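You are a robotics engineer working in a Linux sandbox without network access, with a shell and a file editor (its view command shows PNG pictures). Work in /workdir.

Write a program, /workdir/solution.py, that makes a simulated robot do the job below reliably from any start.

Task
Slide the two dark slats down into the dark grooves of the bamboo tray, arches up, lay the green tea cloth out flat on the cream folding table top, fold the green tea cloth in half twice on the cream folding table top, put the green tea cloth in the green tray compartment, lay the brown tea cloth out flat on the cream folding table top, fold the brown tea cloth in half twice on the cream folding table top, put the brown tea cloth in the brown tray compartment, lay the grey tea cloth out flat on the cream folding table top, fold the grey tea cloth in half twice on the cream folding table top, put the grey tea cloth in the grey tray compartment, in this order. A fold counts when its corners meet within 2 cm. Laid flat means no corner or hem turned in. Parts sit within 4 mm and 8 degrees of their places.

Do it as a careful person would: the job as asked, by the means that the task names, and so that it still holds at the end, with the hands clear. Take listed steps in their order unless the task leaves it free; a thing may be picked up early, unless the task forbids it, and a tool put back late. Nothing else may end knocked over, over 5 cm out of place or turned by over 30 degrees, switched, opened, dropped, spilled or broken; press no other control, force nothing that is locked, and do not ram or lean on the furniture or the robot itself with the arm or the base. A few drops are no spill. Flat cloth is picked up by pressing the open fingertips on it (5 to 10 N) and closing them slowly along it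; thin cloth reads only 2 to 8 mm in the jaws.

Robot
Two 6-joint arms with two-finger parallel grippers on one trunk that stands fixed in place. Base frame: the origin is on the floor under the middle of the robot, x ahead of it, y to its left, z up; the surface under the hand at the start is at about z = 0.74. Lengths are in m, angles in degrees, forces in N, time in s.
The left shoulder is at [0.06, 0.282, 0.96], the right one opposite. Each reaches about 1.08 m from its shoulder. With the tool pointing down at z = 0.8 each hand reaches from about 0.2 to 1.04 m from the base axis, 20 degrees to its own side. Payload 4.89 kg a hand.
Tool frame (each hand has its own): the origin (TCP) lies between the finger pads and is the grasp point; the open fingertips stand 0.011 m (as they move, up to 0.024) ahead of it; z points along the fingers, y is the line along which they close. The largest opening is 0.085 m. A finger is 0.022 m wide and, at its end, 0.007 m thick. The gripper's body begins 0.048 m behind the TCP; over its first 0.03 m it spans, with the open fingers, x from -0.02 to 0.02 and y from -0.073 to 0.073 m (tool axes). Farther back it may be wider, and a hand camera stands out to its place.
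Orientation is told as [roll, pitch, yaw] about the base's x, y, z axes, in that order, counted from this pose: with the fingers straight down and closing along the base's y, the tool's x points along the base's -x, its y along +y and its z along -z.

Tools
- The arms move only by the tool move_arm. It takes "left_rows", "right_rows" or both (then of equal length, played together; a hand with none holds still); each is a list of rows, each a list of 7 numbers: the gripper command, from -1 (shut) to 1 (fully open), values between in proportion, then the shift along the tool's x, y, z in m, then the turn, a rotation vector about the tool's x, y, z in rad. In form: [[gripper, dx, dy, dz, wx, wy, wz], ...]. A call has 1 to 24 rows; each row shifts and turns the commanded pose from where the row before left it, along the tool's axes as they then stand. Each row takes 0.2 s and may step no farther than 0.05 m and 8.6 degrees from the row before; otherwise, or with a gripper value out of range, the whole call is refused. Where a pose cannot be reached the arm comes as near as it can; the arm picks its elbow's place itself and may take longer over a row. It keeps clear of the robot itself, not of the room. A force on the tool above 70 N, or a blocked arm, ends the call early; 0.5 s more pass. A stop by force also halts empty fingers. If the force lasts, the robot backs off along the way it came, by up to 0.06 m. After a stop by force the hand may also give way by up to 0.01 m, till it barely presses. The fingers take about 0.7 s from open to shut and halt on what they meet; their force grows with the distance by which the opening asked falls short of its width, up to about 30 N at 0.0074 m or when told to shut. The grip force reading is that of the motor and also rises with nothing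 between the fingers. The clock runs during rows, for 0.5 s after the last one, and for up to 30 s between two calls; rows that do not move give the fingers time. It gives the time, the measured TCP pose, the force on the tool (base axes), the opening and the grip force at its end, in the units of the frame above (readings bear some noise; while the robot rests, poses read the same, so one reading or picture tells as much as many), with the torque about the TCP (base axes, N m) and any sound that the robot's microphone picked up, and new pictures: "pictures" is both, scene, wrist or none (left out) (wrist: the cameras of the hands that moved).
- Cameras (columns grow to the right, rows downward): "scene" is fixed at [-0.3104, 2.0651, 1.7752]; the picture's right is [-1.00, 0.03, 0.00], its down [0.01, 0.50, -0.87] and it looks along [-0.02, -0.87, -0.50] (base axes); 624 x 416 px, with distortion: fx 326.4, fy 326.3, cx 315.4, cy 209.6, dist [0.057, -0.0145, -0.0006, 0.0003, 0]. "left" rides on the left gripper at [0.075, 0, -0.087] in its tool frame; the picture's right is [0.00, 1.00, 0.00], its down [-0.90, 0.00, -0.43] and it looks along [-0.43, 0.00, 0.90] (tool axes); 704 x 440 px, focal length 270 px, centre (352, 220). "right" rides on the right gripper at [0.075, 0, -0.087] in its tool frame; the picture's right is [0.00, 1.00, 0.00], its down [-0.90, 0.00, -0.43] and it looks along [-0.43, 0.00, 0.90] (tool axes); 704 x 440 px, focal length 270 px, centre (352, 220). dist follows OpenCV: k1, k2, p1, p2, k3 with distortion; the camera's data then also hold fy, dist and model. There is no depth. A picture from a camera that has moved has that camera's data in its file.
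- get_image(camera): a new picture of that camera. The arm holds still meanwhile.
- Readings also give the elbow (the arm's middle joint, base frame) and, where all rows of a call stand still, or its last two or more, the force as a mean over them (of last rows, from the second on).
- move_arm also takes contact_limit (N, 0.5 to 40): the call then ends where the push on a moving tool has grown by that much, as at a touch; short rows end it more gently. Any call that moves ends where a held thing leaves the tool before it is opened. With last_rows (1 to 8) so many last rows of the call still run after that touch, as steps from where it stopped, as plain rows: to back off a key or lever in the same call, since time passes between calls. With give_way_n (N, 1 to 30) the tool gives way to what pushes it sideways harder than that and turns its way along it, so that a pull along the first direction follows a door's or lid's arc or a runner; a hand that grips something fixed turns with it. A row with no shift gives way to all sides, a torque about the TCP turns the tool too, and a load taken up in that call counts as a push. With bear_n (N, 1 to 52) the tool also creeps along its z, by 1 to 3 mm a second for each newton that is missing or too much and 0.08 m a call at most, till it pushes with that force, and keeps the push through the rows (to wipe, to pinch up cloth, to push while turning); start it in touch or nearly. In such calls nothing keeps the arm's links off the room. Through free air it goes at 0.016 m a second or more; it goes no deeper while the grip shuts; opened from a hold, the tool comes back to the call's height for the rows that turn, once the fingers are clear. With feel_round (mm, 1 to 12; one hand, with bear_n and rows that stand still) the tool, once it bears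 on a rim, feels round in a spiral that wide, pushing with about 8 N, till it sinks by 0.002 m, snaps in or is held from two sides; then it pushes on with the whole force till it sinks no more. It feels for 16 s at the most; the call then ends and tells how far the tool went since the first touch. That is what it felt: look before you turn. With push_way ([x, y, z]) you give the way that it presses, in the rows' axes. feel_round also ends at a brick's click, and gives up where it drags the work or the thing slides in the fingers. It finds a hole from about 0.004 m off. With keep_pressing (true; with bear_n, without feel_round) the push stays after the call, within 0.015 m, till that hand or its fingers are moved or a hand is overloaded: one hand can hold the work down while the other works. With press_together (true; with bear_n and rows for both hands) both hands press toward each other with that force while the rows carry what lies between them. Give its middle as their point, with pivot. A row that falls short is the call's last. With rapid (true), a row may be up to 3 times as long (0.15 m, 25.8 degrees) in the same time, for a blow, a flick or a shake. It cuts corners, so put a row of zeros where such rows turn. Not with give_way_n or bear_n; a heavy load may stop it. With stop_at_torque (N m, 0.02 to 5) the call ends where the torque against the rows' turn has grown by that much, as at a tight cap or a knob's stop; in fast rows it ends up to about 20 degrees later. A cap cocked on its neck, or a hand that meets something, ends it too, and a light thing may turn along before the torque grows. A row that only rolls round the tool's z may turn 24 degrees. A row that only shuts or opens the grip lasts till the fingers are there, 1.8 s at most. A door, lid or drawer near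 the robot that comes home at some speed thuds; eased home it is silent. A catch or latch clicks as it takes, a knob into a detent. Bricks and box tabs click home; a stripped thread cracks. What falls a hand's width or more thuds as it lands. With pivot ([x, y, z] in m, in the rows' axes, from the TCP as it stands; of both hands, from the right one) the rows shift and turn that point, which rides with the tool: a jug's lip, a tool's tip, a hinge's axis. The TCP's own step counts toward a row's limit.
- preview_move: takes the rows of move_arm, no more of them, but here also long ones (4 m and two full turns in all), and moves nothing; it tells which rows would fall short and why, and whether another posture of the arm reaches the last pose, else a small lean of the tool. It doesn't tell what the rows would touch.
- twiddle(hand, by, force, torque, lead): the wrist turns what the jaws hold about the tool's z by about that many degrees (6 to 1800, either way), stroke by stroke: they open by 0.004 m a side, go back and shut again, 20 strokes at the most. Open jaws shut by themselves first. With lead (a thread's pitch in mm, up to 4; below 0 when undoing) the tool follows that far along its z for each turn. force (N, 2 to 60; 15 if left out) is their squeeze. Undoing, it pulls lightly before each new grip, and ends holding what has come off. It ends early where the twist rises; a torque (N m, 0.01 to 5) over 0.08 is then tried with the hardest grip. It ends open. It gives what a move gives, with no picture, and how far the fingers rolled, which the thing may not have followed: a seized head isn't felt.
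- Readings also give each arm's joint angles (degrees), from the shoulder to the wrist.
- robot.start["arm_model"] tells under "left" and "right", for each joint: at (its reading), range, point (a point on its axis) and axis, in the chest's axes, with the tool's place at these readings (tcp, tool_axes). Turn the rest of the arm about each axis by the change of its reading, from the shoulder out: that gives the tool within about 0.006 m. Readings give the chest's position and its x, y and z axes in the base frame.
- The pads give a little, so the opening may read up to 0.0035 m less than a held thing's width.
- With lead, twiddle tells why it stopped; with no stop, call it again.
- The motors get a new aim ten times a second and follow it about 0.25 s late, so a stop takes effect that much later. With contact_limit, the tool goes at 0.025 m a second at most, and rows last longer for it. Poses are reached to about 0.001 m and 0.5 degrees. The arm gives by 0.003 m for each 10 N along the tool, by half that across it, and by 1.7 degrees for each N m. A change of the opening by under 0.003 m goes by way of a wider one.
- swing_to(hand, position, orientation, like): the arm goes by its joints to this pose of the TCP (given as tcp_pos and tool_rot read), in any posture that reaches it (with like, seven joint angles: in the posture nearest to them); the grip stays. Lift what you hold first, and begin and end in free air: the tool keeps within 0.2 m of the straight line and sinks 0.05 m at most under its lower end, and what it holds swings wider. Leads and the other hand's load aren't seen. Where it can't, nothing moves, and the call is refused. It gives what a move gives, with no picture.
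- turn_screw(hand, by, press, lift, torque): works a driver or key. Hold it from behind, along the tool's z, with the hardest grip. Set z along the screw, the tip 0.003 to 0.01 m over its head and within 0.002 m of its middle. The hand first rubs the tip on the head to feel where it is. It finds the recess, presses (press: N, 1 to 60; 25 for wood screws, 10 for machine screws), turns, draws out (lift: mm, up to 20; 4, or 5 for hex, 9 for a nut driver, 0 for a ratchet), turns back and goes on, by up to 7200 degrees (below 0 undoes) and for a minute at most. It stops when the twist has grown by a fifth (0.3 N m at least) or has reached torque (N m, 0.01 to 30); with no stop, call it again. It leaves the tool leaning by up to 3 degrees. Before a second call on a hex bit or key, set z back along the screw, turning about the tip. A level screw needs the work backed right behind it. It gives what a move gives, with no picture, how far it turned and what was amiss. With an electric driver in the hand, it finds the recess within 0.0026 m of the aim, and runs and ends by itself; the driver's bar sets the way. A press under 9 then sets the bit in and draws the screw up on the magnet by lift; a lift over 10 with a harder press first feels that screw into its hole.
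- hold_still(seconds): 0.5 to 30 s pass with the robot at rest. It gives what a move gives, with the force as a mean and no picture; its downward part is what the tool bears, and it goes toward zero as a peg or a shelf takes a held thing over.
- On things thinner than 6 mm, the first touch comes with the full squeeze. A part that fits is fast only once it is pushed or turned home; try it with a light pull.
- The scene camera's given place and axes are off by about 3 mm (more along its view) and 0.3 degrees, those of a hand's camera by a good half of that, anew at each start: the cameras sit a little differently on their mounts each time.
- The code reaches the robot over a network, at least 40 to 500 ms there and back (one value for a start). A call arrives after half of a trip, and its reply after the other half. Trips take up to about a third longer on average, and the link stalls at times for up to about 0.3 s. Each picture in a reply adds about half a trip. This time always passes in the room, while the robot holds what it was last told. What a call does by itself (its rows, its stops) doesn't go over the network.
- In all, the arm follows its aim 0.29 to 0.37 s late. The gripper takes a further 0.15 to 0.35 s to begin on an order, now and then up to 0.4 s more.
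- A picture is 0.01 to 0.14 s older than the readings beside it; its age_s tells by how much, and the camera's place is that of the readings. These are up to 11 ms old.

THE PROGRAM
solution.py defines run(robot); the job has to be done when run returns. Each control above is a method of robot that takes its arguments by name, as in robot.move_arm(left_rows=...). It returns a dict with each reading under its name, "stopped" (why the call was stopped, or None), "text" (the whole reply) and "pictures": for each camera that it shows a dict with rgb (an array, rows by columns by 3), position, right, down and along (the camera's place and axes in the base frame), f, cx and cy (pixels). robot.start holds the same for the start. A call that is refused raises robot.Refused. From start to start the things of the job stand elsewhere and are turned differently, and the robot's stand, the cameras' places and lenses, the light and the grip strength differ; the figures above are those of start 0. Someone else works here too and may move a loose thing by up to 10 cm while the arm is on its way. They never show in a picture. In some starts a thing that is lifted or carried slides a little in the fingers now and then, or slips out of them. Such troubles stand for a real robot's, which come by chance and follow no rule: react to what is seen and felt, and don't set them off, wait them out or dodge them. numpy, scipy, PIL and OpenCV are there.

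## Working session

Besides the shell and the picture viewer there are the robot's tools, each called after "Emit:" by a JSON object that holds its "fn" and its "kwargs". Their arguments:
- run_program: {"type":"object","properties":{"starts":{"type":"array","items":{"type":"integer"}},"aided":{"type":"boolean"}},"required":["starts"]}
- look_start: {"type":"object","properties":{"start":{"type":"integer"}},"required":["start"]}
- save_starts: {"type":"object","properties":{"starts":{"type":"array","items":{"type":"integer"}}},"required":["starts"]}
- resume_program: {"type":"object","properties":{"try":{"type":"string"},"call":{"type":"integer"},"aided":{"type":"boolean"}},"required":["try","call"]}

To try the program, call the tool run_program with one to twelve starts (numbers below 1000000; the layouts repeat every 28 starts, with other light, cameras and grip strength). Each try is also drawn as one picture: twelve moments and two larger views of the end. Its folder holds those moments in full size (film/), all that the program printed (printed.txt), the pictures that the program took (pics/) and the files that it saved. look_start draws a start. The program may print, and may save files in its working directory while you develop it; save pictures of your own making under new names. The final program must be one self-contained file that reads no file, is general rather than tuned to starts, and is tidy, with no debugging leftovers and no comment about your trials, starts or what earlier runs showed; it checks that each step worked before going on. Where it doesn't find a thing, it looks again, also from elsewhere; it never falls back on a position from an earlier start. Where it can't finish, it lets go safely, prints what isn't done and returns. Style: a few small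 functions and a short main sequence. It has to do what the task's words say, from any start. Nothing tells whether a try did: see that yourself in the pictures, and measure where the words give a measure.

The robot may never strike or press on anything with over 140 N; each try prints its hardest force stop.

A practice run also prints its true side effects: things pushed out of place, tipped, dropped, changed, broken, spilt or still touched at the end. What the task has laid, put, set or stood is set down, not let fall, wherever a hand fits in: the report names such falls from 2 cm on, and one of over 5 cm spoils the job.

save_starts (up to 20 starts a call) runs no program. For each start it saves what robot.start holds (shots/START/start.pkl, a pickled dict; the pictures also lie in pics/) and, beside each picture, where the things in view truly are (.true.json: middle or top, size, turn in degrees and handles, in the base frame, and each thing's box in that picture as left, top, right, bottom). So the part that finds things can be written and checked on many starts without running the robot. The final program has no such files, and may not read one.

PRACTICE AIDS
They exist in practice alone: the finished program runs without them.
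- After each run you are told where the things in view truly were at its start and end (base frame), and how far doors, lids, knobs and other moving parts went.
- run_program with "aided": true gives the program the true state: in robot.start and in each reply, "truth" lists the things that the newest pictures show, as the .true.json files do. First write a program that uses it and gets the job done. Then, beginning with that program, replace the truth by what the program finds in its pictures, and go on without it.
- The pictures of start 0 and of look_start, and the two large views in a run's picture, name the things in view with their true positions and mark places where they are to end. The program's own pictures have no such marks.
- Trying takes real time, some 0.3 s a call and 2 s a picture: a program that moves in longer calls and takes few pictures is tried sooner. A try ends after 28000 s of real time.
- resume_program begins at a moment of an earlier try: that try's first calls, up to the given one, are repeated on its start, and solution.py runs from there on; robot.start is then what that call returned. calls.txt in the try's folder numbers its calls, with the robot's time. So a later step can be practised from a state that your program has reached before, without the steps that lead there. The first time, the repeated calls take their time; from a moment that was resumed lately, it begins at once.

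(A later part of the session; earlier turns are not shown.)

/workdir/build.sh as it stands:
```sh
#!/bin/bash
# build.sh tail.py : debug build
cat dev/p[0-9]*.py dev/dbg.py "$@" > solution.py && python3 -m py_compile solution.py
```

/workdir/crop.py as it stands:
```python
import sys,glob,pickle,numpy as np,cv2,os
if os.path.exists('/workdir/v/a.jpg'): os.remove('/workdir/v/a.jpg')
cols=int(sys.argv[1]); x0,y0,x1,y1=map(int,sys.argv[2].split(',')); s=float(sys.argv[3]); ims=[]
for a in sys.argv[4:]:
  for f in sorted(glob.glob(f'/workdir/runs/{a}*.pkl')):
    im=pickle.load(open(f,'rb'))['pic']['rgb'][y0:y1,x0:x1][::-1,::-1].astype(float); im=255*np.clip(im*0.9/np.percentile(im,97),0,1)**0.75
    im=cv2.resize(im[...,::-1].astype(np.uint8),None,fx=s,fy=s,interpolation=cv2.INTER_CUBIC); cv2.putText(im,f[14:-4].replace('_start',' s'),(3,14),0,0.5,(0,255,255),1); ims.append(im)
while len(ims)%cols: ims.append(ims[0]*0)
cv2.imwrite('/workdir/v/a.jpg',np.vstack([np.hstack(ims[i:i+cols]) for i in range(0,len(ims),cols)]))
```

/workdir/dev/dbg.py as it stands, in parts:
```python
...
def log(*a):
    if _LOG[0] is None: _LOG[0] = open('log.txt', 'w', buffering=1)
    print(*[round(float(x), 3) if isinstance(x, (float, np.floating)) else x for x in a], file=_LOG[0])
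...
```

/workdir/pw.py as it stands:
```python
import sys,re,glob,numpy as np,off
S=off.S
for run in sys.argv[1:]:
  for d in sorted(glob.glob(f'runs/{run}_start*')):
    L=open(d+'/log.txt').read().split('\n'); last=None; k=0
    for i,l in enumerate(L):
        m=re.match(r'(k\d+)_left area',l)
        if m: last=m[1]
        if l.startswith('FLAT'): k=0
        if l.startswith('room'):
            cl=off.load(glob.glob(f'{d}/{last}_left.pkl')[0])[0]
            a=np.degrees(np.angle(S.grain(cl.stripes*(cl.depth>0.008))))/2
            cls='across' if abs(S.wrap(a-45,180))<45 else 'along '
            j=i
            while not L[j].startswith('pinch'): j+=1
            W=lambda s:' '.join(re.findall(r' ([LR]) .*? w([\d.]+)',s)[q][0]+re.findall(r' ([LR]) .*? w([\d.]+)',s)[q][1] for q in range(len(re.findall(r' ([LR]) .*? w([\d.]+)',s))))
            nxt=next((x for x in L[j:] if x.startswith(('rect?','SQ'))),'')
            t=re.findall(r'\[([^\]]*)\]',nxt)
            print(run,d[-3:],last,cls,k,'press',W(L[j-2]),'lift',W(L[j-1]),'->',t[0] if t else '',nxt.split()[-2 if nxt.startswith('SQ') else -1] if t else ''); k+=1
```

View /workdir/v/a.jpg

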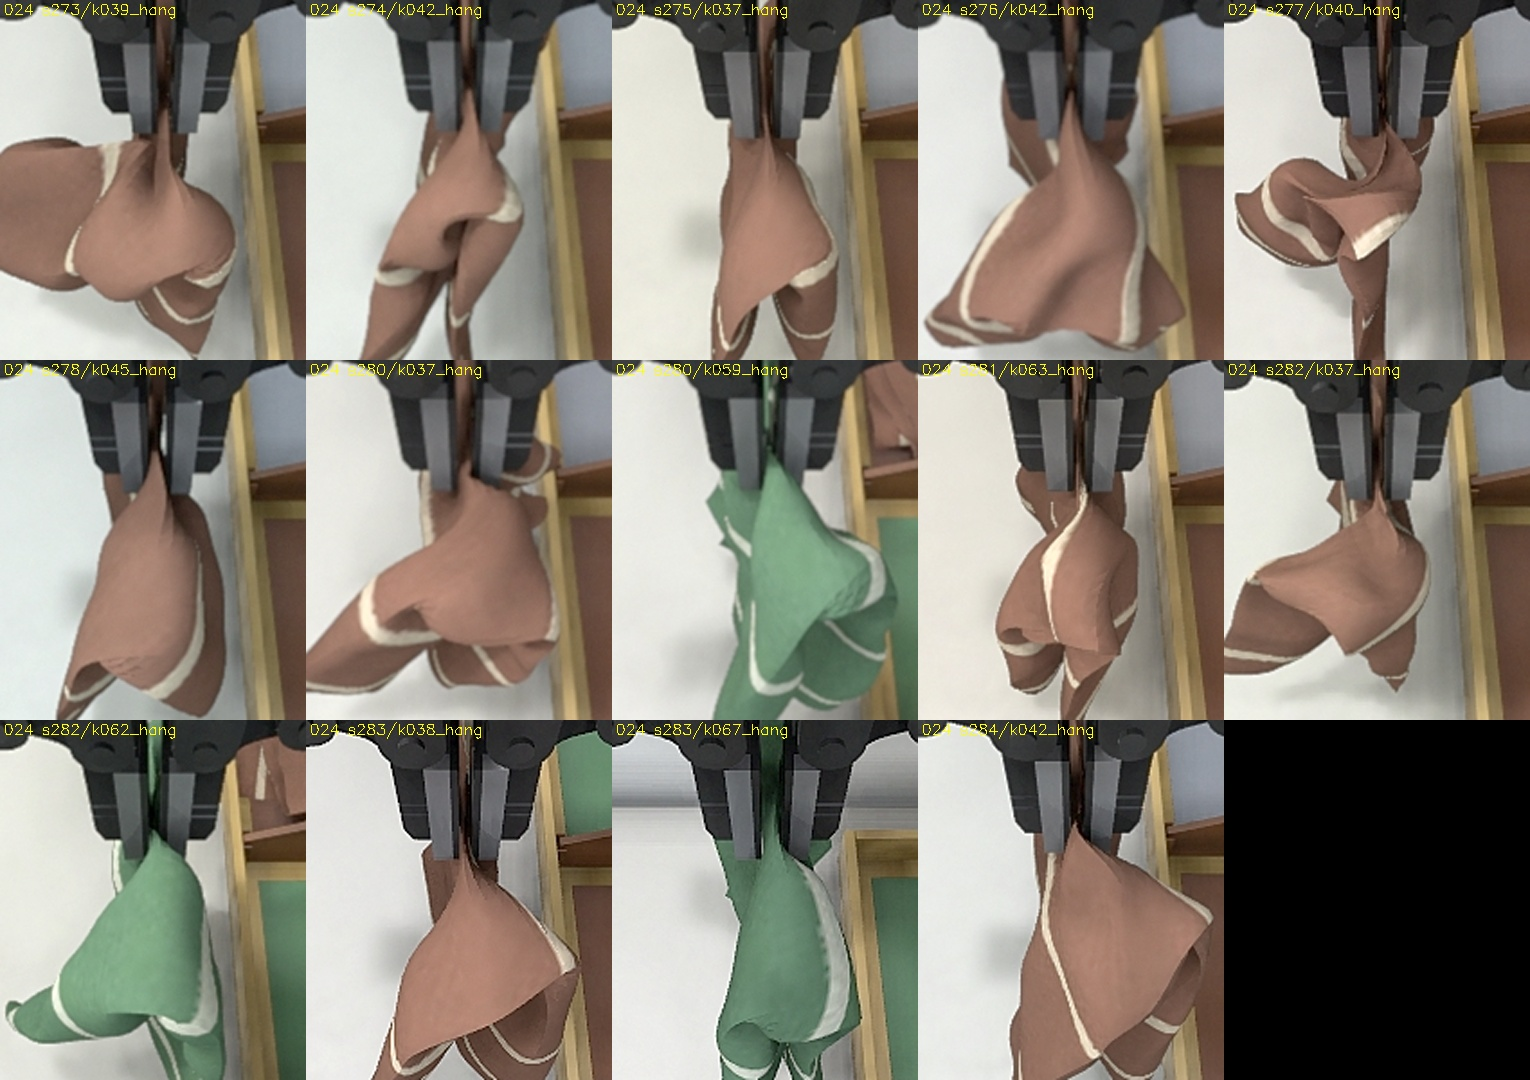

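```bash
cd /workdir; cat > dev/e21.py <<'E'

def run(robot):
    print(time.ctime())
    robot.hold_still(seconds=10)
    print(time.ctime())
E
./build.sh dev/e21.py; cat dev/p0_motion.py dev/p2_scene.py
```

```text
from contextlib import suppress
from itertools import combinations, product, takewhile

import cv2
import numpy as np
from scipy import ndimage, optimize
from scipy.spatial.transform import Rotation

TABLE_Z = 0.74
UP = np.array([0., 0., 1.])
SHOULDER = {'left': np.array([0.06, 0.42, 0.96]), 'right': np.array([0.06, -0.42, 0.96])}
HAND_DOWN = np.diag([-1., 1., -1.])
TIP = 0.024                         # shut fingertips ahead of the TCP
OPEN = 0.085
ARM_SPAN = 0.805                    # shoulder to wrist, short of a straight elbow


class Trouble(Exception):
    """A step cannot be finished."""


# ---------------------------------------------------------------- geometry
# A pose is [x, y, z, yaw, lean x, lean y]: the place of the shut fingertips, the turn
# of the hand about the vertical and the lean of the fingers from it, in degrees.

def heading(degrees):
    return np.array([np.cos(np.radians(degrees)), np.sin(np.radians(degrees))])


def bearing(v):
    return np.degrees(np.arctan2(v[1], v[0]))


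def wrap(degrees, period=360):
    return (degrees + period / 2) % period - period / 2


def unit(v):
    return v / max(np.linalg.norm(v), 1e-9)


def dist(a, b):
    return np.linalg.norm(np.asarray(a)[:2] - np.asarray(b)[:2])


def pose(xy, height, yaw, lean=(0, 0)):
    return np.array([xy[0], xy[1], TABLE_Z + height, yaw, lean[0], lean[1]], float)


def raised(p, by):
    return p + [0, 0, by, 0, 0, 0]


def shifted(p, by, height=0.):
    return p + np.r_[by, height, 0, 0, 0]


def axes(p):
    lean, turn = (cv2.Rodrigues(np.radians(v))[0] for v in ([p[5], -p[4], 0.], [0., 0., p[3]]))
    return lean @ turn @ HAND_DOWN


def as_pose(place, turn, yaw):
    """The pose for a rotation of the hand from pointing straight down, with its yaw counted nearest to the given one."""
    z = -turn.apply(UP)
    lean = unit(z[:2]) * np.degrees(np.arccos(np.clip(-z[2], -1, 1)))
    about_z = (Rotation.from_rotvec([-lean[1], lean[0], 0], degrees=True) * turn).as_rotvec(degrees=True)[2]
    return np.r_[place, yaw + wrap(about_z - yaw), lean]


def leaning(p, by):
    """The pose swung about its fingertips, so that the fingers lean by that much more."""
    turn = Rotation.from_rotvec([by[1], -by[0], 0], degrees=True) * Rotation.from_matrix(axes(p) @ HAND_DOWN)
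    return as_pose(p[:3], turn, p[3])


def tcp(p):
    return p[:3] - TIP * axes(p)[:, 2]


def wrist(hand, p):
    """The direction of the arm's plane, and the place of the wrist's first joint."""
    z = axes(p)[:, 2]
    middle = p[:3] - (0.242 + TIP) * z
    way = middle - SHOULDER[hand]
    offset = np.degrees(np.arcsin(min(1, 0.134 / np.hypot(*way[:2]))))
    azimuth = bearing(way) + (offset if hand == 'left' else -offset)
    out = np.append(heading(azimuth), 0)
    return azimuth, middle - 0.1 * unit(out * -z[2] + UP * (z @ out))


def arm_plane(hand, p):
    """The direction of the arm's plane, and the wrist's distance from the shoulder in it."""
    azimuth, joint = wrist(hand, p)
    joint = joint - SHOULDER[hand]
    return azimuth, np.hypot(joint[:2] @ heading(azimuth), joint[2])


def balls(hand, p, gap):
    """Middles and radii of balls that cover the hand, its camera and its wrist."""
    finger = [(gap / 2 + 0.003, -0.012, 0.012), (gap / 2 + 0.005, -0.032, 0.014), (gap / 2 + 0.012, -0.055, 0.02),
              (0.04, -0.09, 0.03)]
    local = np.array([(0, side * y, z, radius) for side in (1, -1) for y, z, radius in finger]
                     + [(0.075, 0, -0.115, 0.038), (0, 0, -0.13, 0.05), (0, 0, -0.19, 0.05), (0, 0, -0.26, 0.055)])
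    return np.vstack([p[:3] + local[:, :3] @ axes(p).T, wrist(hand, p)[1]]), np.append(local[:, 3], 0.055)


def room_between(poses, gap):
    (a, ra), (b, rb) = (balls(hand, poses[hand], gap) for hand in SHOULDER)
    return (np.linalg.norm(a[:, None] - b, axis=2) - ra[:, None] - rb).min()


def reaches(hand, p):
    azimuth, span = arm_plane(hand, p)
    return span <= ARM_SPAN + 1e-3 and abs(p[3] - azimuth) < 172


def in_reach(hand, p):
    """The pose with the fingers leaning outward as far as the arm needs to get there."""
    p = np.array(p, float)
    out = unit(p[:2] - SHOULDER[hand][:2])
    while arm_plane(hand, p)[1] > ARM_SPAN:
        if p[4:] @ out < (45 if p[2] < TABLE_Z + 0.05 else 55):
            p[4:] += out
        else:
            p[:2] -= 0.002 * out
    azimuth = arm_plane(hand, p)[0]
    p[3] = np.clip(p[3], azimuth - 171, azimuth + 171)
    return p


# ---------------------------------------------------------------- arms

class Arms:
    """Turns poses into rows of move_arm and keeps the newest readings."""

    def __init__(self, robot):
        self.robot, self.reply = robot, robot.start
        self.aim = {hand: np.zeros(6) for hand in SHOULDER}
        self.aim = {hand: self.where(hand) for hand in SHOULDER}
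        self.gap = {hand: self.width(hand) if self.width(hand) > 0.012 else 0. for hand in SHOULDER}
        self.calls = 0  #dbg

    def where(self, hand):
        turn = Rotation.from_euler('xyz', self.reply[hand + '_tool_rot'], degrees=True)
        return as_pose(self.reply[hand + '_tcp_pos'] - TIP * turn.apply(UP), turn, self.aim[hand][3])

    def force(self, hand):
        return np.array(self.reply[hand + '_ft_force'])

    def width(self, hand):
        return self.reply[hand + '_width']

    def picture(self, hand):
        self.calls += 1  #dbg
        reply = self.robot.get_image(camera=hand); self.truth = reply.get('truth'); return reply['pictures'][hand]  #dbg
        return self.robot.get_image(camera=hand)['pictures'][hand]

    def play(self, paths, gaps=None, rest=0, **options):
        """Runs one pose a row for each hand; gaps are the openings, one or one a row. False if stopped."""
        paths = {hand: list(path) + [path[-1]] * rest for hand, path in paths.items()}
        count = len(next(iter(paths.values())))
        gaps = {hand: np.broadcast_to((gaps or {}).get(hand, self.gap[hand]), count) for hand in paths}
        for first in range(0, count, 24):
            rows = {}
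            for hand, path in paths.items():
                rows[hand + '_rows'] = []
                for p, gap in zip(path[first:first + 24], gaps[hand][first:]):
                    was = axes(self.aim[hand]).T
                    row = np.r_[np.clip(2 * gap / OPEN - 1, -1, 1), was @ (tcp(p) - tcp(self.aim[hand])),
                                Rotation.from_matrix(was @ axes(p)).as_rotvec()]
                    rows[hand + '_rows'].append(row.tolist())
                    self.aim[hand], self.gap[hand] = np.array(p), gap
            t0, s0 = time.time(), self.reply['time_s']  #dbg
            self.reply = self.robot.move_arm(**rows, **options)
            log_call(self, paths, rows, t0, s0)  #dbg
            off = {hand: np.linalg.norm(self.where(hand)[:3] - self.aim[hand][:3]) for hand in paths}
            failed = self.reply['stopped'] or (max(off.values()) > 0.02 and 'bear_n' not in options)
            for hand in paths:
                settled = rest and first + 24 >= count and np.linalg.norm(self.force(hand)) < 2.5
                if failed or 'bear_n' in options or (settled and off[hand] > 0.002):
                    self.aim[hand] = self.where(hand)
            if failed:
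                return False
        return True

    def move(self, ways, gaps=None, step=0.045, turn=8., **options):
        """Takes each hand through its list of poses, both in step."""
        paths = {hand: [self.aim[hand]] for hand in ways}
        for goals in zip(*ways.values()):
            ends = {hand: (paths[hand][-1], in_reach(hand, goal)) for hand, goal in zip(ways, goals)}
            count = max(int(max(np.linalg.norm(tcp(b) - tcp(a)) / step, np.linalg.norm(b[3:] - a[3:]) / turn)) + 1
                        for a, b in ends.values())
            for hand, (a, b) in ends.items():
                paths[hand] += [in_reach(hand, a + (b - a) * k / count) for k in range(1, count + 1)]
        limit = (0.14, 24) if options.get('rapid') else (0.048, 8.3)
        rows = {hand: [] for hand in ways}
        for k in range(1, len(next(iter(paths.values())))):
            parts = max(int(max(np.linalg.norm(tcp(p[k]) - tcp(p[k - 1])) / limit[0],
                                np.linalg.norm(p[k][3:] - p[k - 1][3:]) / limit[1])) + 1 for p in paths.values())
            for hand, p in paths.items():
                rows[hand] += list(np.linspace(p[k - 1], p[k], parts + 1)[1:])
        return self.play(rows, gaps, **options)

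    def travel(self, goals, gaps=None, clear=0.11):
        """Brings empty hands to their poses, over everything that stands on the table."""
        ways = {}
        for hand, goal in goals.items():
            here = self.aim[hand]
            ways[hand] = [raised(p, max(0, TABLE_Z + clear - p[2])) for p in (here, goal)]
        for _ in range(2):
            if any(self.aim[hand][2] < TABLE_Z + clear - 0.005 for hand in goals):
                self.move({hand: way[:1] for hand, way in ways.items()})
            if self.move({hand: way[1:] for hand, way in ways.items()}, gaps, step=0.07, turn=17, rapid=True, rest=2):
                return True
        return False

    def settle(self, hand, goal):
        """Goes to the pose and trims away the error that long moves gather."""
        for _ in range(4):
            if not self.move({hand: [goal]}, step=0.03, rest=1):
                return False
            self.aim[hand] = self.where(hand)
            if dist(self.aim[hand], goal) < 0.0005:
                break
        return True

    def grip(self, hands, gap):
        self.play({hand: [self.aim[hand]] for hand in hands}, {hand: gap for hand in hands})


# ---------------------------------------------------------------- the basket

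BASKET = (0.155, 0.52)
RIM = 0.035                         # its height


def plan_work(scene):
    """Picks the place to fold at, where both hands reach, and the basket's two places: on it and aside."""
    table, tray = scene.table, scene.tray
    wall, front = table.local(tray.centre)[0] + tray.size[0] / 2, table.size[1] / 2
    scene.spot = Box(table.place(wall + 0.06 + SIDE / 2, front - 0.07 - SIDE / 2), table.angle, (SIDE, SIDE))
    scene.near, scene.aside = (Box(table.place(wall + gap + BASKET[0] / 2, front - 0.02 - BASKET[1] / 2), table.angle, BASKET)
                               for gap in (0.055, 0.44))
    scene.shelf = Box(table.place(wall - 0.1, 0), table.angle, (0.2, table.size[1]))
    scene.park = {'left': pose(scene.spot.place(0.2, 0.17), 0.22, table.angle - 180),
                  'right': pose(scene.spot.place(-0.3, -0.08), 0.13, table.angle)}


def find_basket(arms, scene, xy):
    """Looks at the basket from above, and again from over its middle if it lies elsewhere."""
    for _ in range(4):
        plan = look(arms, 'left', xy, 0.46, scene.table.angle - 180, 0.36, RIM, 0.0015,
                    {'right': scene.park['right']} if arms.gap['right'] else None)
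        blue = cluster(plan.tint('blue') & scene.table.holds(plan.xy, 0.03), 40)
        if blue.any():
            basket = box_round(plan.xy[blue], scene.table.angle)
            log(plan.name, 'basket', scene.table.local(basket.centre), basket.angle, basket.size)  #dbg
            if np.allclose(basket.size, BASKET, atol=0.02) and dist(basket.centre, xy) < 0.06:
                scene.basket = basket
                return plan
            xy = basket.centre
    raise Trouble('the basket is not to be seen')


def slide_basket(arms, scene, goal, side, along):
    """Takes the basket by its left (1) or right (-1) wall and slides it over the table to that box."""
    there = lambda: dist(scene.basket.centre, goal.centre) < 0.02 and abs(scene.basket.angle - goal.angle) < 4
    if arms.gap['right']:
        arms.travel({'right': scene.park['right']})
    for _ in range(4):
        if not there():
            grips = [pose(box.place(side * (BASKET[0] / 2 - 0.002), along), RIM - 0.016, box.angle - 90)
                     for box in (scene.basket, goal)]
            arms.travel({'left': grips[0]}, {'left': 0.02})
            if arms.move({'left': [raised(grips[0], 0.03), grips[0]]}, step=0.03):
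                arms.grip(['left'], 0)
                if holding(arms, ['left']):
                    arms.move({'left': grips[1:]}, step=0.025, turn=2)
                    scene.basket = goal
                arms.grip(['left'], 0.02)
        plan = find_basket(arms, scene, scene.basket.centre)
        if there():
            return plan
    raise Trouble('the basket cannot be slid')


def corner_pose(scene, tip):
    """The right hand's pose for pinching up that corner inside the basket, or None."""
    basket = scene.basket
    inward = np.sign(basket.axes @ heading(tip.inward))
    place = basket.local(tip.xy) + inward * (0.014, 0.024)
    if abs(place[1]) < BASKET[1] / 2 - 0.045:
        xy = basket.place(np.clip(place[0], -0.052, 0.052), place[1])
        return next((p for p in (raised(tilted(xy, basket.angle, tilt), 0.004) for tilt in range(0, 20, 3))
                     if reaches('right', p)), None)


def take_from_basket(arms, scene):
    """Pinches up the cloth by its plainest corner; gives the bearing from that corner into the cloth, or None."""
    whole = slide_basket(arms, scene, scene.near, -1, 0.13)
    cells = heap_cells(scene, whole)
    if not cells.any():
        return None
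    xy = whole.xy[cells].mean(0)
    close = look(arms, 'right', xy, 0.3, scene.basket.angle, 0.2, 0.005, others={'left': scene.park['left']})
    cloths = [Cloth(plan, heap_cells(scene, plan)) for plan in (close, Plan(whole.pic, whole.covered, xy, 0.2, 0.005))]
    tips = [tip for cloth in cloths if cloth.outline is not None for tip in cloth.sharp_points()]
    for tip in sorted(tips, key=lambda tip: 0.1 * scene.misses * RANDOM.normal() - tip.score):
        goal = corner_pose(scene, tip)
        if goal is not None:
            draw(close.name, cloths[0], [goal], tips); log(close.name, 'fetch', scene.colour, tip.score, scene.basket.local(tip.xy))  #dbg
            return tip.inward if pinch(arms, {'right': goal}, gap=0.03) else None


def heap_cells(scene, plan):
    cells = blob(plan.tint(scene.colour) & scene.basket.holds(plan.xy, -0.004), round(0.008 / plan.cell), 2)
    return cells & (cells.sum() * plan.cell ** 2 > 0.003)


def take_stray(arms, scene):
    """Looks over the tray and the table for the cloth and pinches it up where no wall is near; False if it isn't seen."""
    tray = scene.tray
    for place in ((0.05, scene.places[scene.colour]), (0.25, 0.1), (0.2, -0.15)):
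        plan = look(arms, 'right', tray.place(*place), 0.4, tray.angle, 0.35, FLOOR, others={'left': scene.park['left']})
        local, patch = tray.local(plan.xy), Box(tray.place(0, scene.places[scene.colour]), tray.angle, PAD)
        cells = plan.dyed(scene.colour) & plan.tint(scene.colour) & scene.table.holds(plan.xy, -0.004)
        cells &= ~patch.holds(plan.xy, 0.004) | grown(stripes(plan) & patch.holds(plan.xy, -0.006), 25)
        depth = ndimage.distance_transform_edt(blob(cells, 5, 4))
        free = ~tray.holds(plan.xy, 0.028) | (np.abs(local[..., 0]) < 0.055) & (np.abs(wrap(local[..., 1], PITCH)) < 0.05)
        free &= ~scene.basket.holds(plan.xy, 0.028) & (np.linalg.norm(plan.xy - SHOULDER['right'][:2], axis=2) < 0.95)
        if (depth * free).max() > 12:
            xy = plan.xy.reshape(-1, 2)[np.argmax(depth * free)]
            goal = in_reach('right', pose(xy, 0.004 + FLOOR * tray.holds(xy), bearing(xy - SHOULDER['right'][:2])))
            log(plan.name, 'stray', tray.local(xy))  #dbg
            pinch(arms, {'right': goal})
            return True
    return False


def fetch(arms, scene):
    """Lifts the cloth out of the basket, or from where it has got to, and draws it out on the cleared table."""
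    for scene.misses in range(6):
        is_new, scene.is_new = scene.is_new, False
        if is_new or heap_cells(scene, find_basket(arms, scene, scene.basket.centre)).any():
            inward = take_from_basket(arms, scene)
        else:
            slide_basket(arms, scene, scene.aside, -1, 0.13)
            inward = None
            free_fingers(arms, scene)
            if not take_stray(arms, scene):
                return []
        if holding(arms, ['right']) and not arms.gap['right']:
            path = hang(arms, scene, 'right', inward)
            if holding(arms, ['right']):
                slide_basket(arms, scene, scene.aside, -1, 0.13)
                return drag(arms, 'right', path)
    raise Trouble(f'the {scene.colour} cloth cannot be picked up')
```

Emit:
{"fn": "run_program", "kwargs": {"starts": [285], "aided": true}}

```text
start 285: the program ran to its end; ended at 11 s after 1 calls; force stops 0; side effects: none; picture: runs/025_start285/film.png
truly, at the start (base frame, m): bamboo tray middle [0.683, -0.207, 0.756], turned -135.0 degrees; dark slat middle [0.442, 0.061, 0.761], turned -137.0 degrees; dark slat middle [0.482, 0.01, 0.765], turned -135.0 degrees; green tea cloth middle [0.715, 0.19, 0.758]; cream folding table top top [1.028, 0.188, 0.74], turned -135.0 degrees; green tray compartment top [0.566, -0.091, 0.747], turned -135.0 degrees; brown tea cloth middle [0.825, 0.055, 0.758]; brown tray compartment top [0.683, -0.207, 0.747], turned -135.0 degrees; grey tea cloth middle [0.936, -0.073, 0.761]; grey tray compartment top [0.8, -0.323, 0.747], turned -135.0 degrees; narrow basket middle [0.824, 0.061, 0.757], turned -140.0 degrees
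truly, at the end (base frame, m): bamboo tray middle [0.683, -0.207, 0.756], turned -135.0 degrees; dark slat middle [0.442, 0.061, 0.761], turned -137.0 degrees; dark slat middle [0.482, 0.01, 0.765], turned -135.0 degrees; green tea cloth middle [0.715, 0.19, 0.758]; cream folding table top top [1.028, 0.188, 0.74], turned -135.0 degrees; green tray compartment top [0.566, -0.091, 0.747], turned -135.0 degrees; brown tea cloth middle [0.825, 0.055, 0.758]; brown tray compartment top [0.683, -0.207, 0.747], turned -135.0 degrees; grey tea cloth middle [0.936, -0.073, 0.761]; grey tray compartment top [0.8, -0.323, 0.747], turned -135.0 degrees; narrow basket middle [0.824, 0.061, 0.757], turned -140.0 degrees
Tue Dec 22 08:12:43 2026
Tue Dec 22 08:12:50 2026
```

Emit:
{"fn": "run_program", "kwargs": {"starts": [286], "aided": true}}

```text
start 286: the program ran to its end; ended at 11 s after 1 calls; force stops 0; side effects: none; picture: runs/026_start286/film.png
truly, at the start (base frame, m): bamboo tray middle [0.647, -0.238, 0.756], turned -136.0 degrees; dark slat middle [0.39, 0.009, 0.761], turned -136.0 degrees; dark slat middle [0.447, -0.025, 0.765], turned -135.0 degrees; green tea cloth middle [0.593, 0.088, 0.758]; cream folding table top top [0.992, 0.152, 0.74], turned -135.0 degrees; green tray compartment top [0.532, -0.12, 0.747], turned -136.0 degrees; brown tea cloth middle [0.723, -0.027, 0.758]; brown tray compartment top [0.647, -0.238, 0.747], turned -136.0 degrees; grey tea cloth middle [0.853, -0.136, 0.761]; grey tray compartment top [0.762, -0.356, 0.747], turned -136.0 degrees; narrow basket middle [0.721, -0.022, 0.757], turned -131.0 degrees
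truly, at the end (base frame, m): bamboo tray middle [0.647, -0.238, 0.756], turned -136.0 degrees; dark slat middle [0.39, 0.009, 0.761], turned -136.0 degrees; dark slat middle [0.447, -0.025, 0.765], turned -135.0 degrees; green tea cloth middle [0.593, 0.088, 0.758]; cream folding table top top [0.992, 0.152, 0.74], turned -135.0 degrees; green tray compartment top [0.532, -0.12, 0.747], turned -136.0 degrees; brown tea cloth middle [0.723, -0.027, 0.758]; brown tray compartment top [0.647, -0.238, 0.747], turned -136.0 degrees; grey tea cloth middle [0.853, -0.136, 0.761]; grey tray compartment top [0.762, -0.356, 0.747], turned -136.0 degrees; narrow basket middle [0.721, -0.022, 0.757], turned -131.0 degrees
Tue Dec 22 08:13:42 2026
Tue Dec 22 08:13:48 2026
```

```bash
cd /workdir; ls runs/023_start261 | grep -v jpg | grep -v scene | tr '\n' ' '; cat dev/e19.py
```

```text
calls.txt film film.png k001_right.pkl k002_left.pkl k003_left.pkl k004_left.pkl k005_left.pkl k006_left.pkl k007_right.pkl k008_left.pkl k009_left.pkl k010_left.pkl k011_left.pkl k012_left.pkl k013_left.pkl k014_left.pkl k015_left.pkl k016_left.pkl k017_left.pkl k018_left.pkl k019_hang.pkl k020_face.pkl k021_left.pkl k022_left.pkl k023_hang.pkl k024_face.pkl k025_left.pkl k026_hang.pkl k027_face.pkl k028_left.pkl k029_left.pkl k030_hang.pkl k031_left.pkl log.txt pics printed.txt solution.py 
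ORDER = list(range(261, 273))

def scoop(arms, scene, square, off, gap=0.035):
    arms.travel({'left': scene.park['left']})
    box = box_round(square.outline, scene.spot.angle)
    row = box.place(np.arange(-0.1, 0.1, 0.001), off)
    edge = row[square.plan.at(square.depth, row) > 0.0005][0]
    goal = pose(edge + (gap / 2 - 0.004) * box.axes[0], 0.003, box.angle - 90, 5 * box.axes[0])
    draw(square.plan.name, square, [goal]); log('scoop', gap)
    approach(arms, {'right': goal}, gap)
    nip(arms, {'right': 0.5 * box.axes[0]}, gap, 8)
    if 0.0027 < arms.width('right') < 0.0055:
        return box
    low = raised(arms.aim['right'], -0.018)
    arms.move({'right': [low]}, step=0.01)
    arms.play({'right': [shifted(low, -share * gap / 2 * box.axes[0]) for share in (0, 0, 0.25, 0.5, 0.75, 1)]},
              {'right': gap * np.array([0.25, 0.5, 0.75, 1, 1, 1])})

def see_square(arms, scene, u):
    sq = look_at_cloth(arms, scene, scene.spot.place(u, 0.04), 0.28)
    if sq.outline is None: return None
    box = box_round(sq.outline, 45); order = abs(grain(stripes(sq.plan) & (sq.depth > 0.003)))
    log('SQ', sq.plan.name, (box.size * 1000).round(), sq.area / box.size.prod(), order)
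    return sq if box.size.max() < 0.155 and order > 0.6 else None

def carry(arms, scene, box, off, lean, end, photo, floor):
    here = arms.aim['right']; U = end.axes[0]
    up = [leaning(shifted(here, 0.02 * box.axes[0], 0.05), 0.7 * lean * box.axes[0]), leaning(shifted(here, 0.03 * box.axes[0], 0.125), (lean - 5) * box.axes[0])] if lean else [raised(here, 0.15)]
    arms.move({'right': up}, step=0.03)
    path = [pose(end.place(a, off), h - floor, end.angle - 90, l * U) for a, h, l in
            ((0.125, 0.15, lean), (0.08, 0.11, max(lean, 7)), (0.025, 0.07, max(0.8 * lean, 13)), (-0.02, 0.038, max(0.6 * lean, 20)), (-0.037, 0.024, 20), (-0.035, 0.016, 20))]
    if photo:
        arms.move({'right': path[:1]}, rest=2)
        log('HANG', keep('hang', pic=arms.picture('right')))
        if photo > 1:
            p = pose(end.place(0.125 + 0.11, 0), 0.14, end.angle - 180, -45 * U)
            arms.travel({'left': p}, {'left': OPEN}); log('FACE', keep('face', pic=arms.picture('left')))
            arms.travel({'left': scene.park['left']})
    if lay(arms, {'right': path}) and holding(arms, ['right']):
        let_go(arms, ['right'], 0.018)
        arms.move({'right': [shifted(path[-1], -0.015 * U, 0.02)]}, step=0.01)
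    put_down(arms, scene)

def run(robot):
    global is_flat, check_time, look_at_square
    A = Arms(robot); sc = Scene(); n = ORDER.index(START()) if START() in ORDER else 1
    log(time.ctime()); t0 = time.time(); late = lambda m: time.time() - t0 > m * 60
    def check_time(arms):
        if late(33): raise Cap()
    flat = is_flat
    is_flat = lambda cloth, angle, slack: flat(cloth, angle, min(1, 0.3 + 2 * slack))
    look_at_square = lambda a, s: see_square(a, s, 0.03)
    find_tray(A, sc); rng = np.random.default_rng(n)
    try:
        survey_table(A, sc)
        for k, colour in enumerate(COLOURS):
            sc.colour, sc.is_new = colour, True
            if late(27): break
            cloth = flatten(A, sc, fetch(A, sc)); log('FLAT', A.reply['time_s'])
            strip = cloth and fold_first(A, sc, cloth)
            sq = strip and fold_second(A, sc, strip)
            log('FOLDED', bool(strip), bool(sq), A.reply['time_s'])
            done = 0; u = 0.03
            for c in range(12):
                if not sq or late(40): break
                v = (n + k + done) % 4 if done < 1 else rng.integers(4); off, lean = 0.025 * (v % 2), 45 * (v // 2)
                box = scoop(A, sc, sq, off)
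                if box is not None and (done == 5 or c >= 9 or late(38)):
                    log('CYCLE tray', v, A.width('right') * 1000)
                    carry(A, sc, box, off, lean, Box(sc.tray.place(0, sc.places[colour]), sc.tray.angle, PAD), 1, 0); is_in_tray(A, sc); break
                if box is not None:
                    log('CYCLE table', v, A.width('right') * 1000); done += 1; u = -0.05
                    carry(A, sc, box, off, lean, Box(sc.spot.place(-0.065, 0.04), sc.spot.angle, PAD), 2 if done < 4 else 1, 0.007)
                sq = see_square(A, sc, u)
            if not sq and not late(27):
                heap = look_at_cloth(A, sc)
                xy = heap.plan.xy.reshape(-1, 2)[np.argmax(heap.depth)]
                A.travel({'left': sc.park['left']})
                pinch(A, {'right': in_reach('right', pose(xy, 0.004, sc.spot.angle))}, gap=0.055)
                over = pose(sc.tray.place(0, sc.places[colour]), 0.27, sc.spot.angle)
                A.move({'right': [raised(A.aim['right'], 0.25), over, raised(over, -0.23)]}); let_go(A, ['right']); log('DUMPED')
    except (Cap, Trouble) as e:
        log('END', repr(e)); print(repr(e))
    log(time.ctime())
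```

```bash
cd /workdir; python3 - <<'E'
import glob,subprocess
names=[]
for d in sorted(glob.glob('runs/023_start*')):
    v=None
    for l in open(d+'/log.txt'):
        if l.startswith('CYCLE'): v=l.split()
        if l.startswith('HANG') and v[2]=='0': names.append(d[5:]+'/'+l.split()[1]); print(names[-1],v)
subprocess.run(['python3','crop.py','6','270,120,440,320','1.4']+names[:18])
E
```

```text
023_start261/k019_hang ['CYCLE', 'table', '0', '3.4']
023_start263/k026_hang ['CYCLE', 'table', '0', '3.2']
023_start264/k038_hang ['CYCLE', 'table', '0', '3.5']
023_start264/k041_hang ['CYCLE', 'tray', '0', '3.5']
023_start265/k022_hang ['CYCLE', 'table', '0', '3.6']
023_start266/k033_hang ['CYCLE', 'table', '0', '3.6']
023_start268/k032_hang ['CYCLE', 'tray', '0', '3.1']
023_start269/k016_hang ['CYCLE', 'table', '0', '3.3']
023_start269/k023_hang ['CYCLE', 'table', '0', '3.0']
023_start272/k018_hang ['CYCLE', 'table', '0', '3.2']
023_start272/k021_hang ['CYCLE', 'table', '0', '3.1']
```

View /workdir/v/a.jpg

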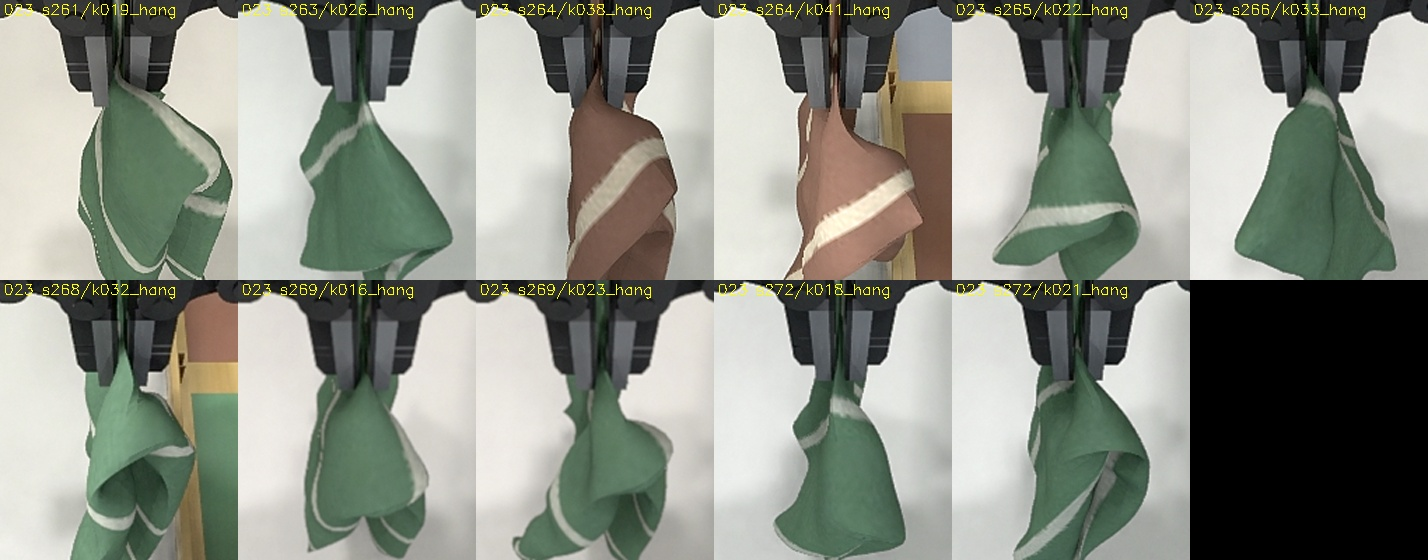

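```bash
cd /workdir; python3 pw.py 2>&1 | tail -30
```

```text
(no output)
```

```bash
cd /workdir; python3 - <<'E'
import glob,re
for d in sorted(glob.glob('runs/02[0-4]_start*')):
    on=False; out=[]
    for l in open(d+'/log.txt'):
        if l.startswith('FOLDED') and 'True True' not in l: on=True; out=[d[5:],l.strip()]; continue
        if not on: continue
        m=re.match(r'(k\d+)_left area ([\d.]+)',l)
        if m: out.append(f'{m[1]}:{float(m[2]):.2f}')
        elif l.startswith('single'): out.append('S%.1f'%float(l.split()[2]))
        elif l.startswith('pair'): out.append('P'+','.join(re.findall(r'\(([\d.]+),',l)))
        elif l.startswith('pinch'): out.append('w'+'/'.join(re.findall(r'[\d.]+',l)))
        elif l.startswith('pull'): out.append('pull')
        elif l.startswith(('FLAT','END','DUMPED')): out.append(l.strip()); print(' '.join(out)); on=False
E
```

```text
020_start225 FOLDED True False 744.6 k066:0.29 S1.0 w4.8 k067:0.35 P0.0,0.74 w3.8/6.6 k068:0.35 END Cap()
020_start227 FOLDED True False 795.4 k059:0.28 END Cap()
020_start228 FOLDED True False 607.8 k053:0.26 S1.0 w5.0 k054:0.22 S1.0 w4.0 k055:0.22 S0.9 w8.9 k056:0.21 S1.0 w8.2 k057:0.20 S0.5 w5.4 k058:0.18 S0.6 w5.0 k059:0.17 END Cap()
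020_start229 FOLDED True False 512.3 k032:0.28 S1.0 w4.0 k033:0.36 P0.86,0.6 w3.3/3.4 k034:0.47 S1.0 w2.3 k035:0.29 P1.0,0.6 w3.6/0.0 w3.0 k036:0.29 S0.7 w4.2 k037:0.41 P0.0,0.4 w3.5/4.1 k038:0.47 S1.0 w2.6 k039:0.27 P0.0,0.6 w3.4/0.0 w2.0 k040:0.44 S0.7 w3.7 k041:0.40 END Cap()
020_start230 FOLDED True False 217.6 k019:0.28 S1.0 w3.4 k020:0.39 P0.75,1.0 w3.2/4.0 k021:0.44 S1.0 w2.5 k022:0.33 P0.6,0.6 w2.6/0.0 w2.7 k023:0.70 P1.0,1.0 w2.3/2.5 k024:0.91 pull k025:0.94 P1.0,1.0 w2.4/2.3 k026:0.92 pull k027:0.95 FLAT 426.0
020_start231 FOLDED True False 369.1 k022:0.30 S0.6 w1.9 k023:0.40 P0.0,0.99 w3.0/7.3 k024:0.66 S1.0 w2.8 k025:0.42 P0.0,0.6 w2.5/2.1 k026:0.65 P0.67,1.0 w2.3/2.0 k027:0.92 pull k028:0.94 P1.0,1.0 w1.7/2.2 k029:0.91 pull k030:0.96 FLAT 570.9
020_start231 FOLDED True False 625.6 k034:0.34 S1.0 w2.3 k035:0.34 P0.0,0.6 w2.0/2.9 k036:0.40 S0.8 w1.9 k037:0.29 P0.0,0.48 w3.1/0.0 w2.3 k038:0.36 S0.7 w0.1 w3.1 k039:0.32 END Cap()
020_start233 FOLDED True False 449.8 k032:0.30 S1.0 w3.6 k033:0.26 S1.0 w2.0 k034:0.37 P1.0,0.6 w2.9/2.4 k035:0.57 P0.77,1.0 w3.3/1.9 k036:0.52 P0.0,0.6 w3.1/2.3 k037:0.74 S1.0 w2.9 k038:0.42 P0.71,0.96 w1.7/2.6 k039:0.67 P0.63,1.0 w2.5/2.8 k040:0.91 pull k041:0.93 k042:0.92 P1.0,1.0 w2.0/3.2 k043:0.93 pull k044:0.94 P1.0,1.0 w3.6/2.2 k045:0.92 pull k046:0.94 FLAT 773.8
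022_start257 FOLDED True False 554.0 k040:0.34 S1.0 w3.9 k041:0.30 P0.0,0.99 w3.7/4.1 k042:0.26 S0.0 w3.0 k043:0.35 P0.0,0.04 w2.9/3.3 k044:0.58 S1.0 w2.6 k045:0.41 P0.0,0.96 w1.8/1.5 k046:0.36 P1.0,0.6 w1.4/2.6 k047:0.39 S1.0 w2.8 k048:0.41 P0.0,0.58 w1.9/3.9 k049:0.43 S0.2 w8.0 k050:0.37 P0.97,0.54 w0.1/3.4 w4.0 k051:0.35 S0.2 w2.1 k052:0.35 P0.0,0.27 w2.5/2.7 k053:0.50 S0.6 w2.0 k054:0.51 P0.0,0.33 w2.9/2.8 k055:0.57 P0.31,1.0 w2.1/3.2 k056:0.85 pull k057:0.89 P1.0,1.0 w2.1/2.6 k058:0.90 END Cap()
023_start267 FOLDED True False 382.0 k026:0.45 w3.1 DUMPED
024_start279 FOLDED True False 385.6 k032:0.52 P1.0,0.71 w4.2/2.5 k033:0.46 P1.0,0.99 w2.6/3.8 k034:0.47 P1.0,0.66 w3.0/4.2 k035:0.47 S1.0 w2.5 k036:0.29 P0.0,1.0 w3.0/2.9 k037:0.54 S1.0 w2.1 k038:0.38 P0.0,0.6 w2.5/2.0 k039:0.70 END Cap()
024_start281 FOLDED True False 340.0 k036:0.27 S0.9 w4.0 k037:0.33 P0.0,0.54 w2.3/0.0 w3.5 k042:0.33 S0.9 w2.2 k043:0.55 P1.0,0.79 w2.4/3.2 k044:0.84 pull k045:0.86 P1.0,1.0 w2.5/2.2 k046:0.85 pull k047:0.86 P1.0,1.0 w2.6/2.4 k048:0.95 FLAT 555.6
```

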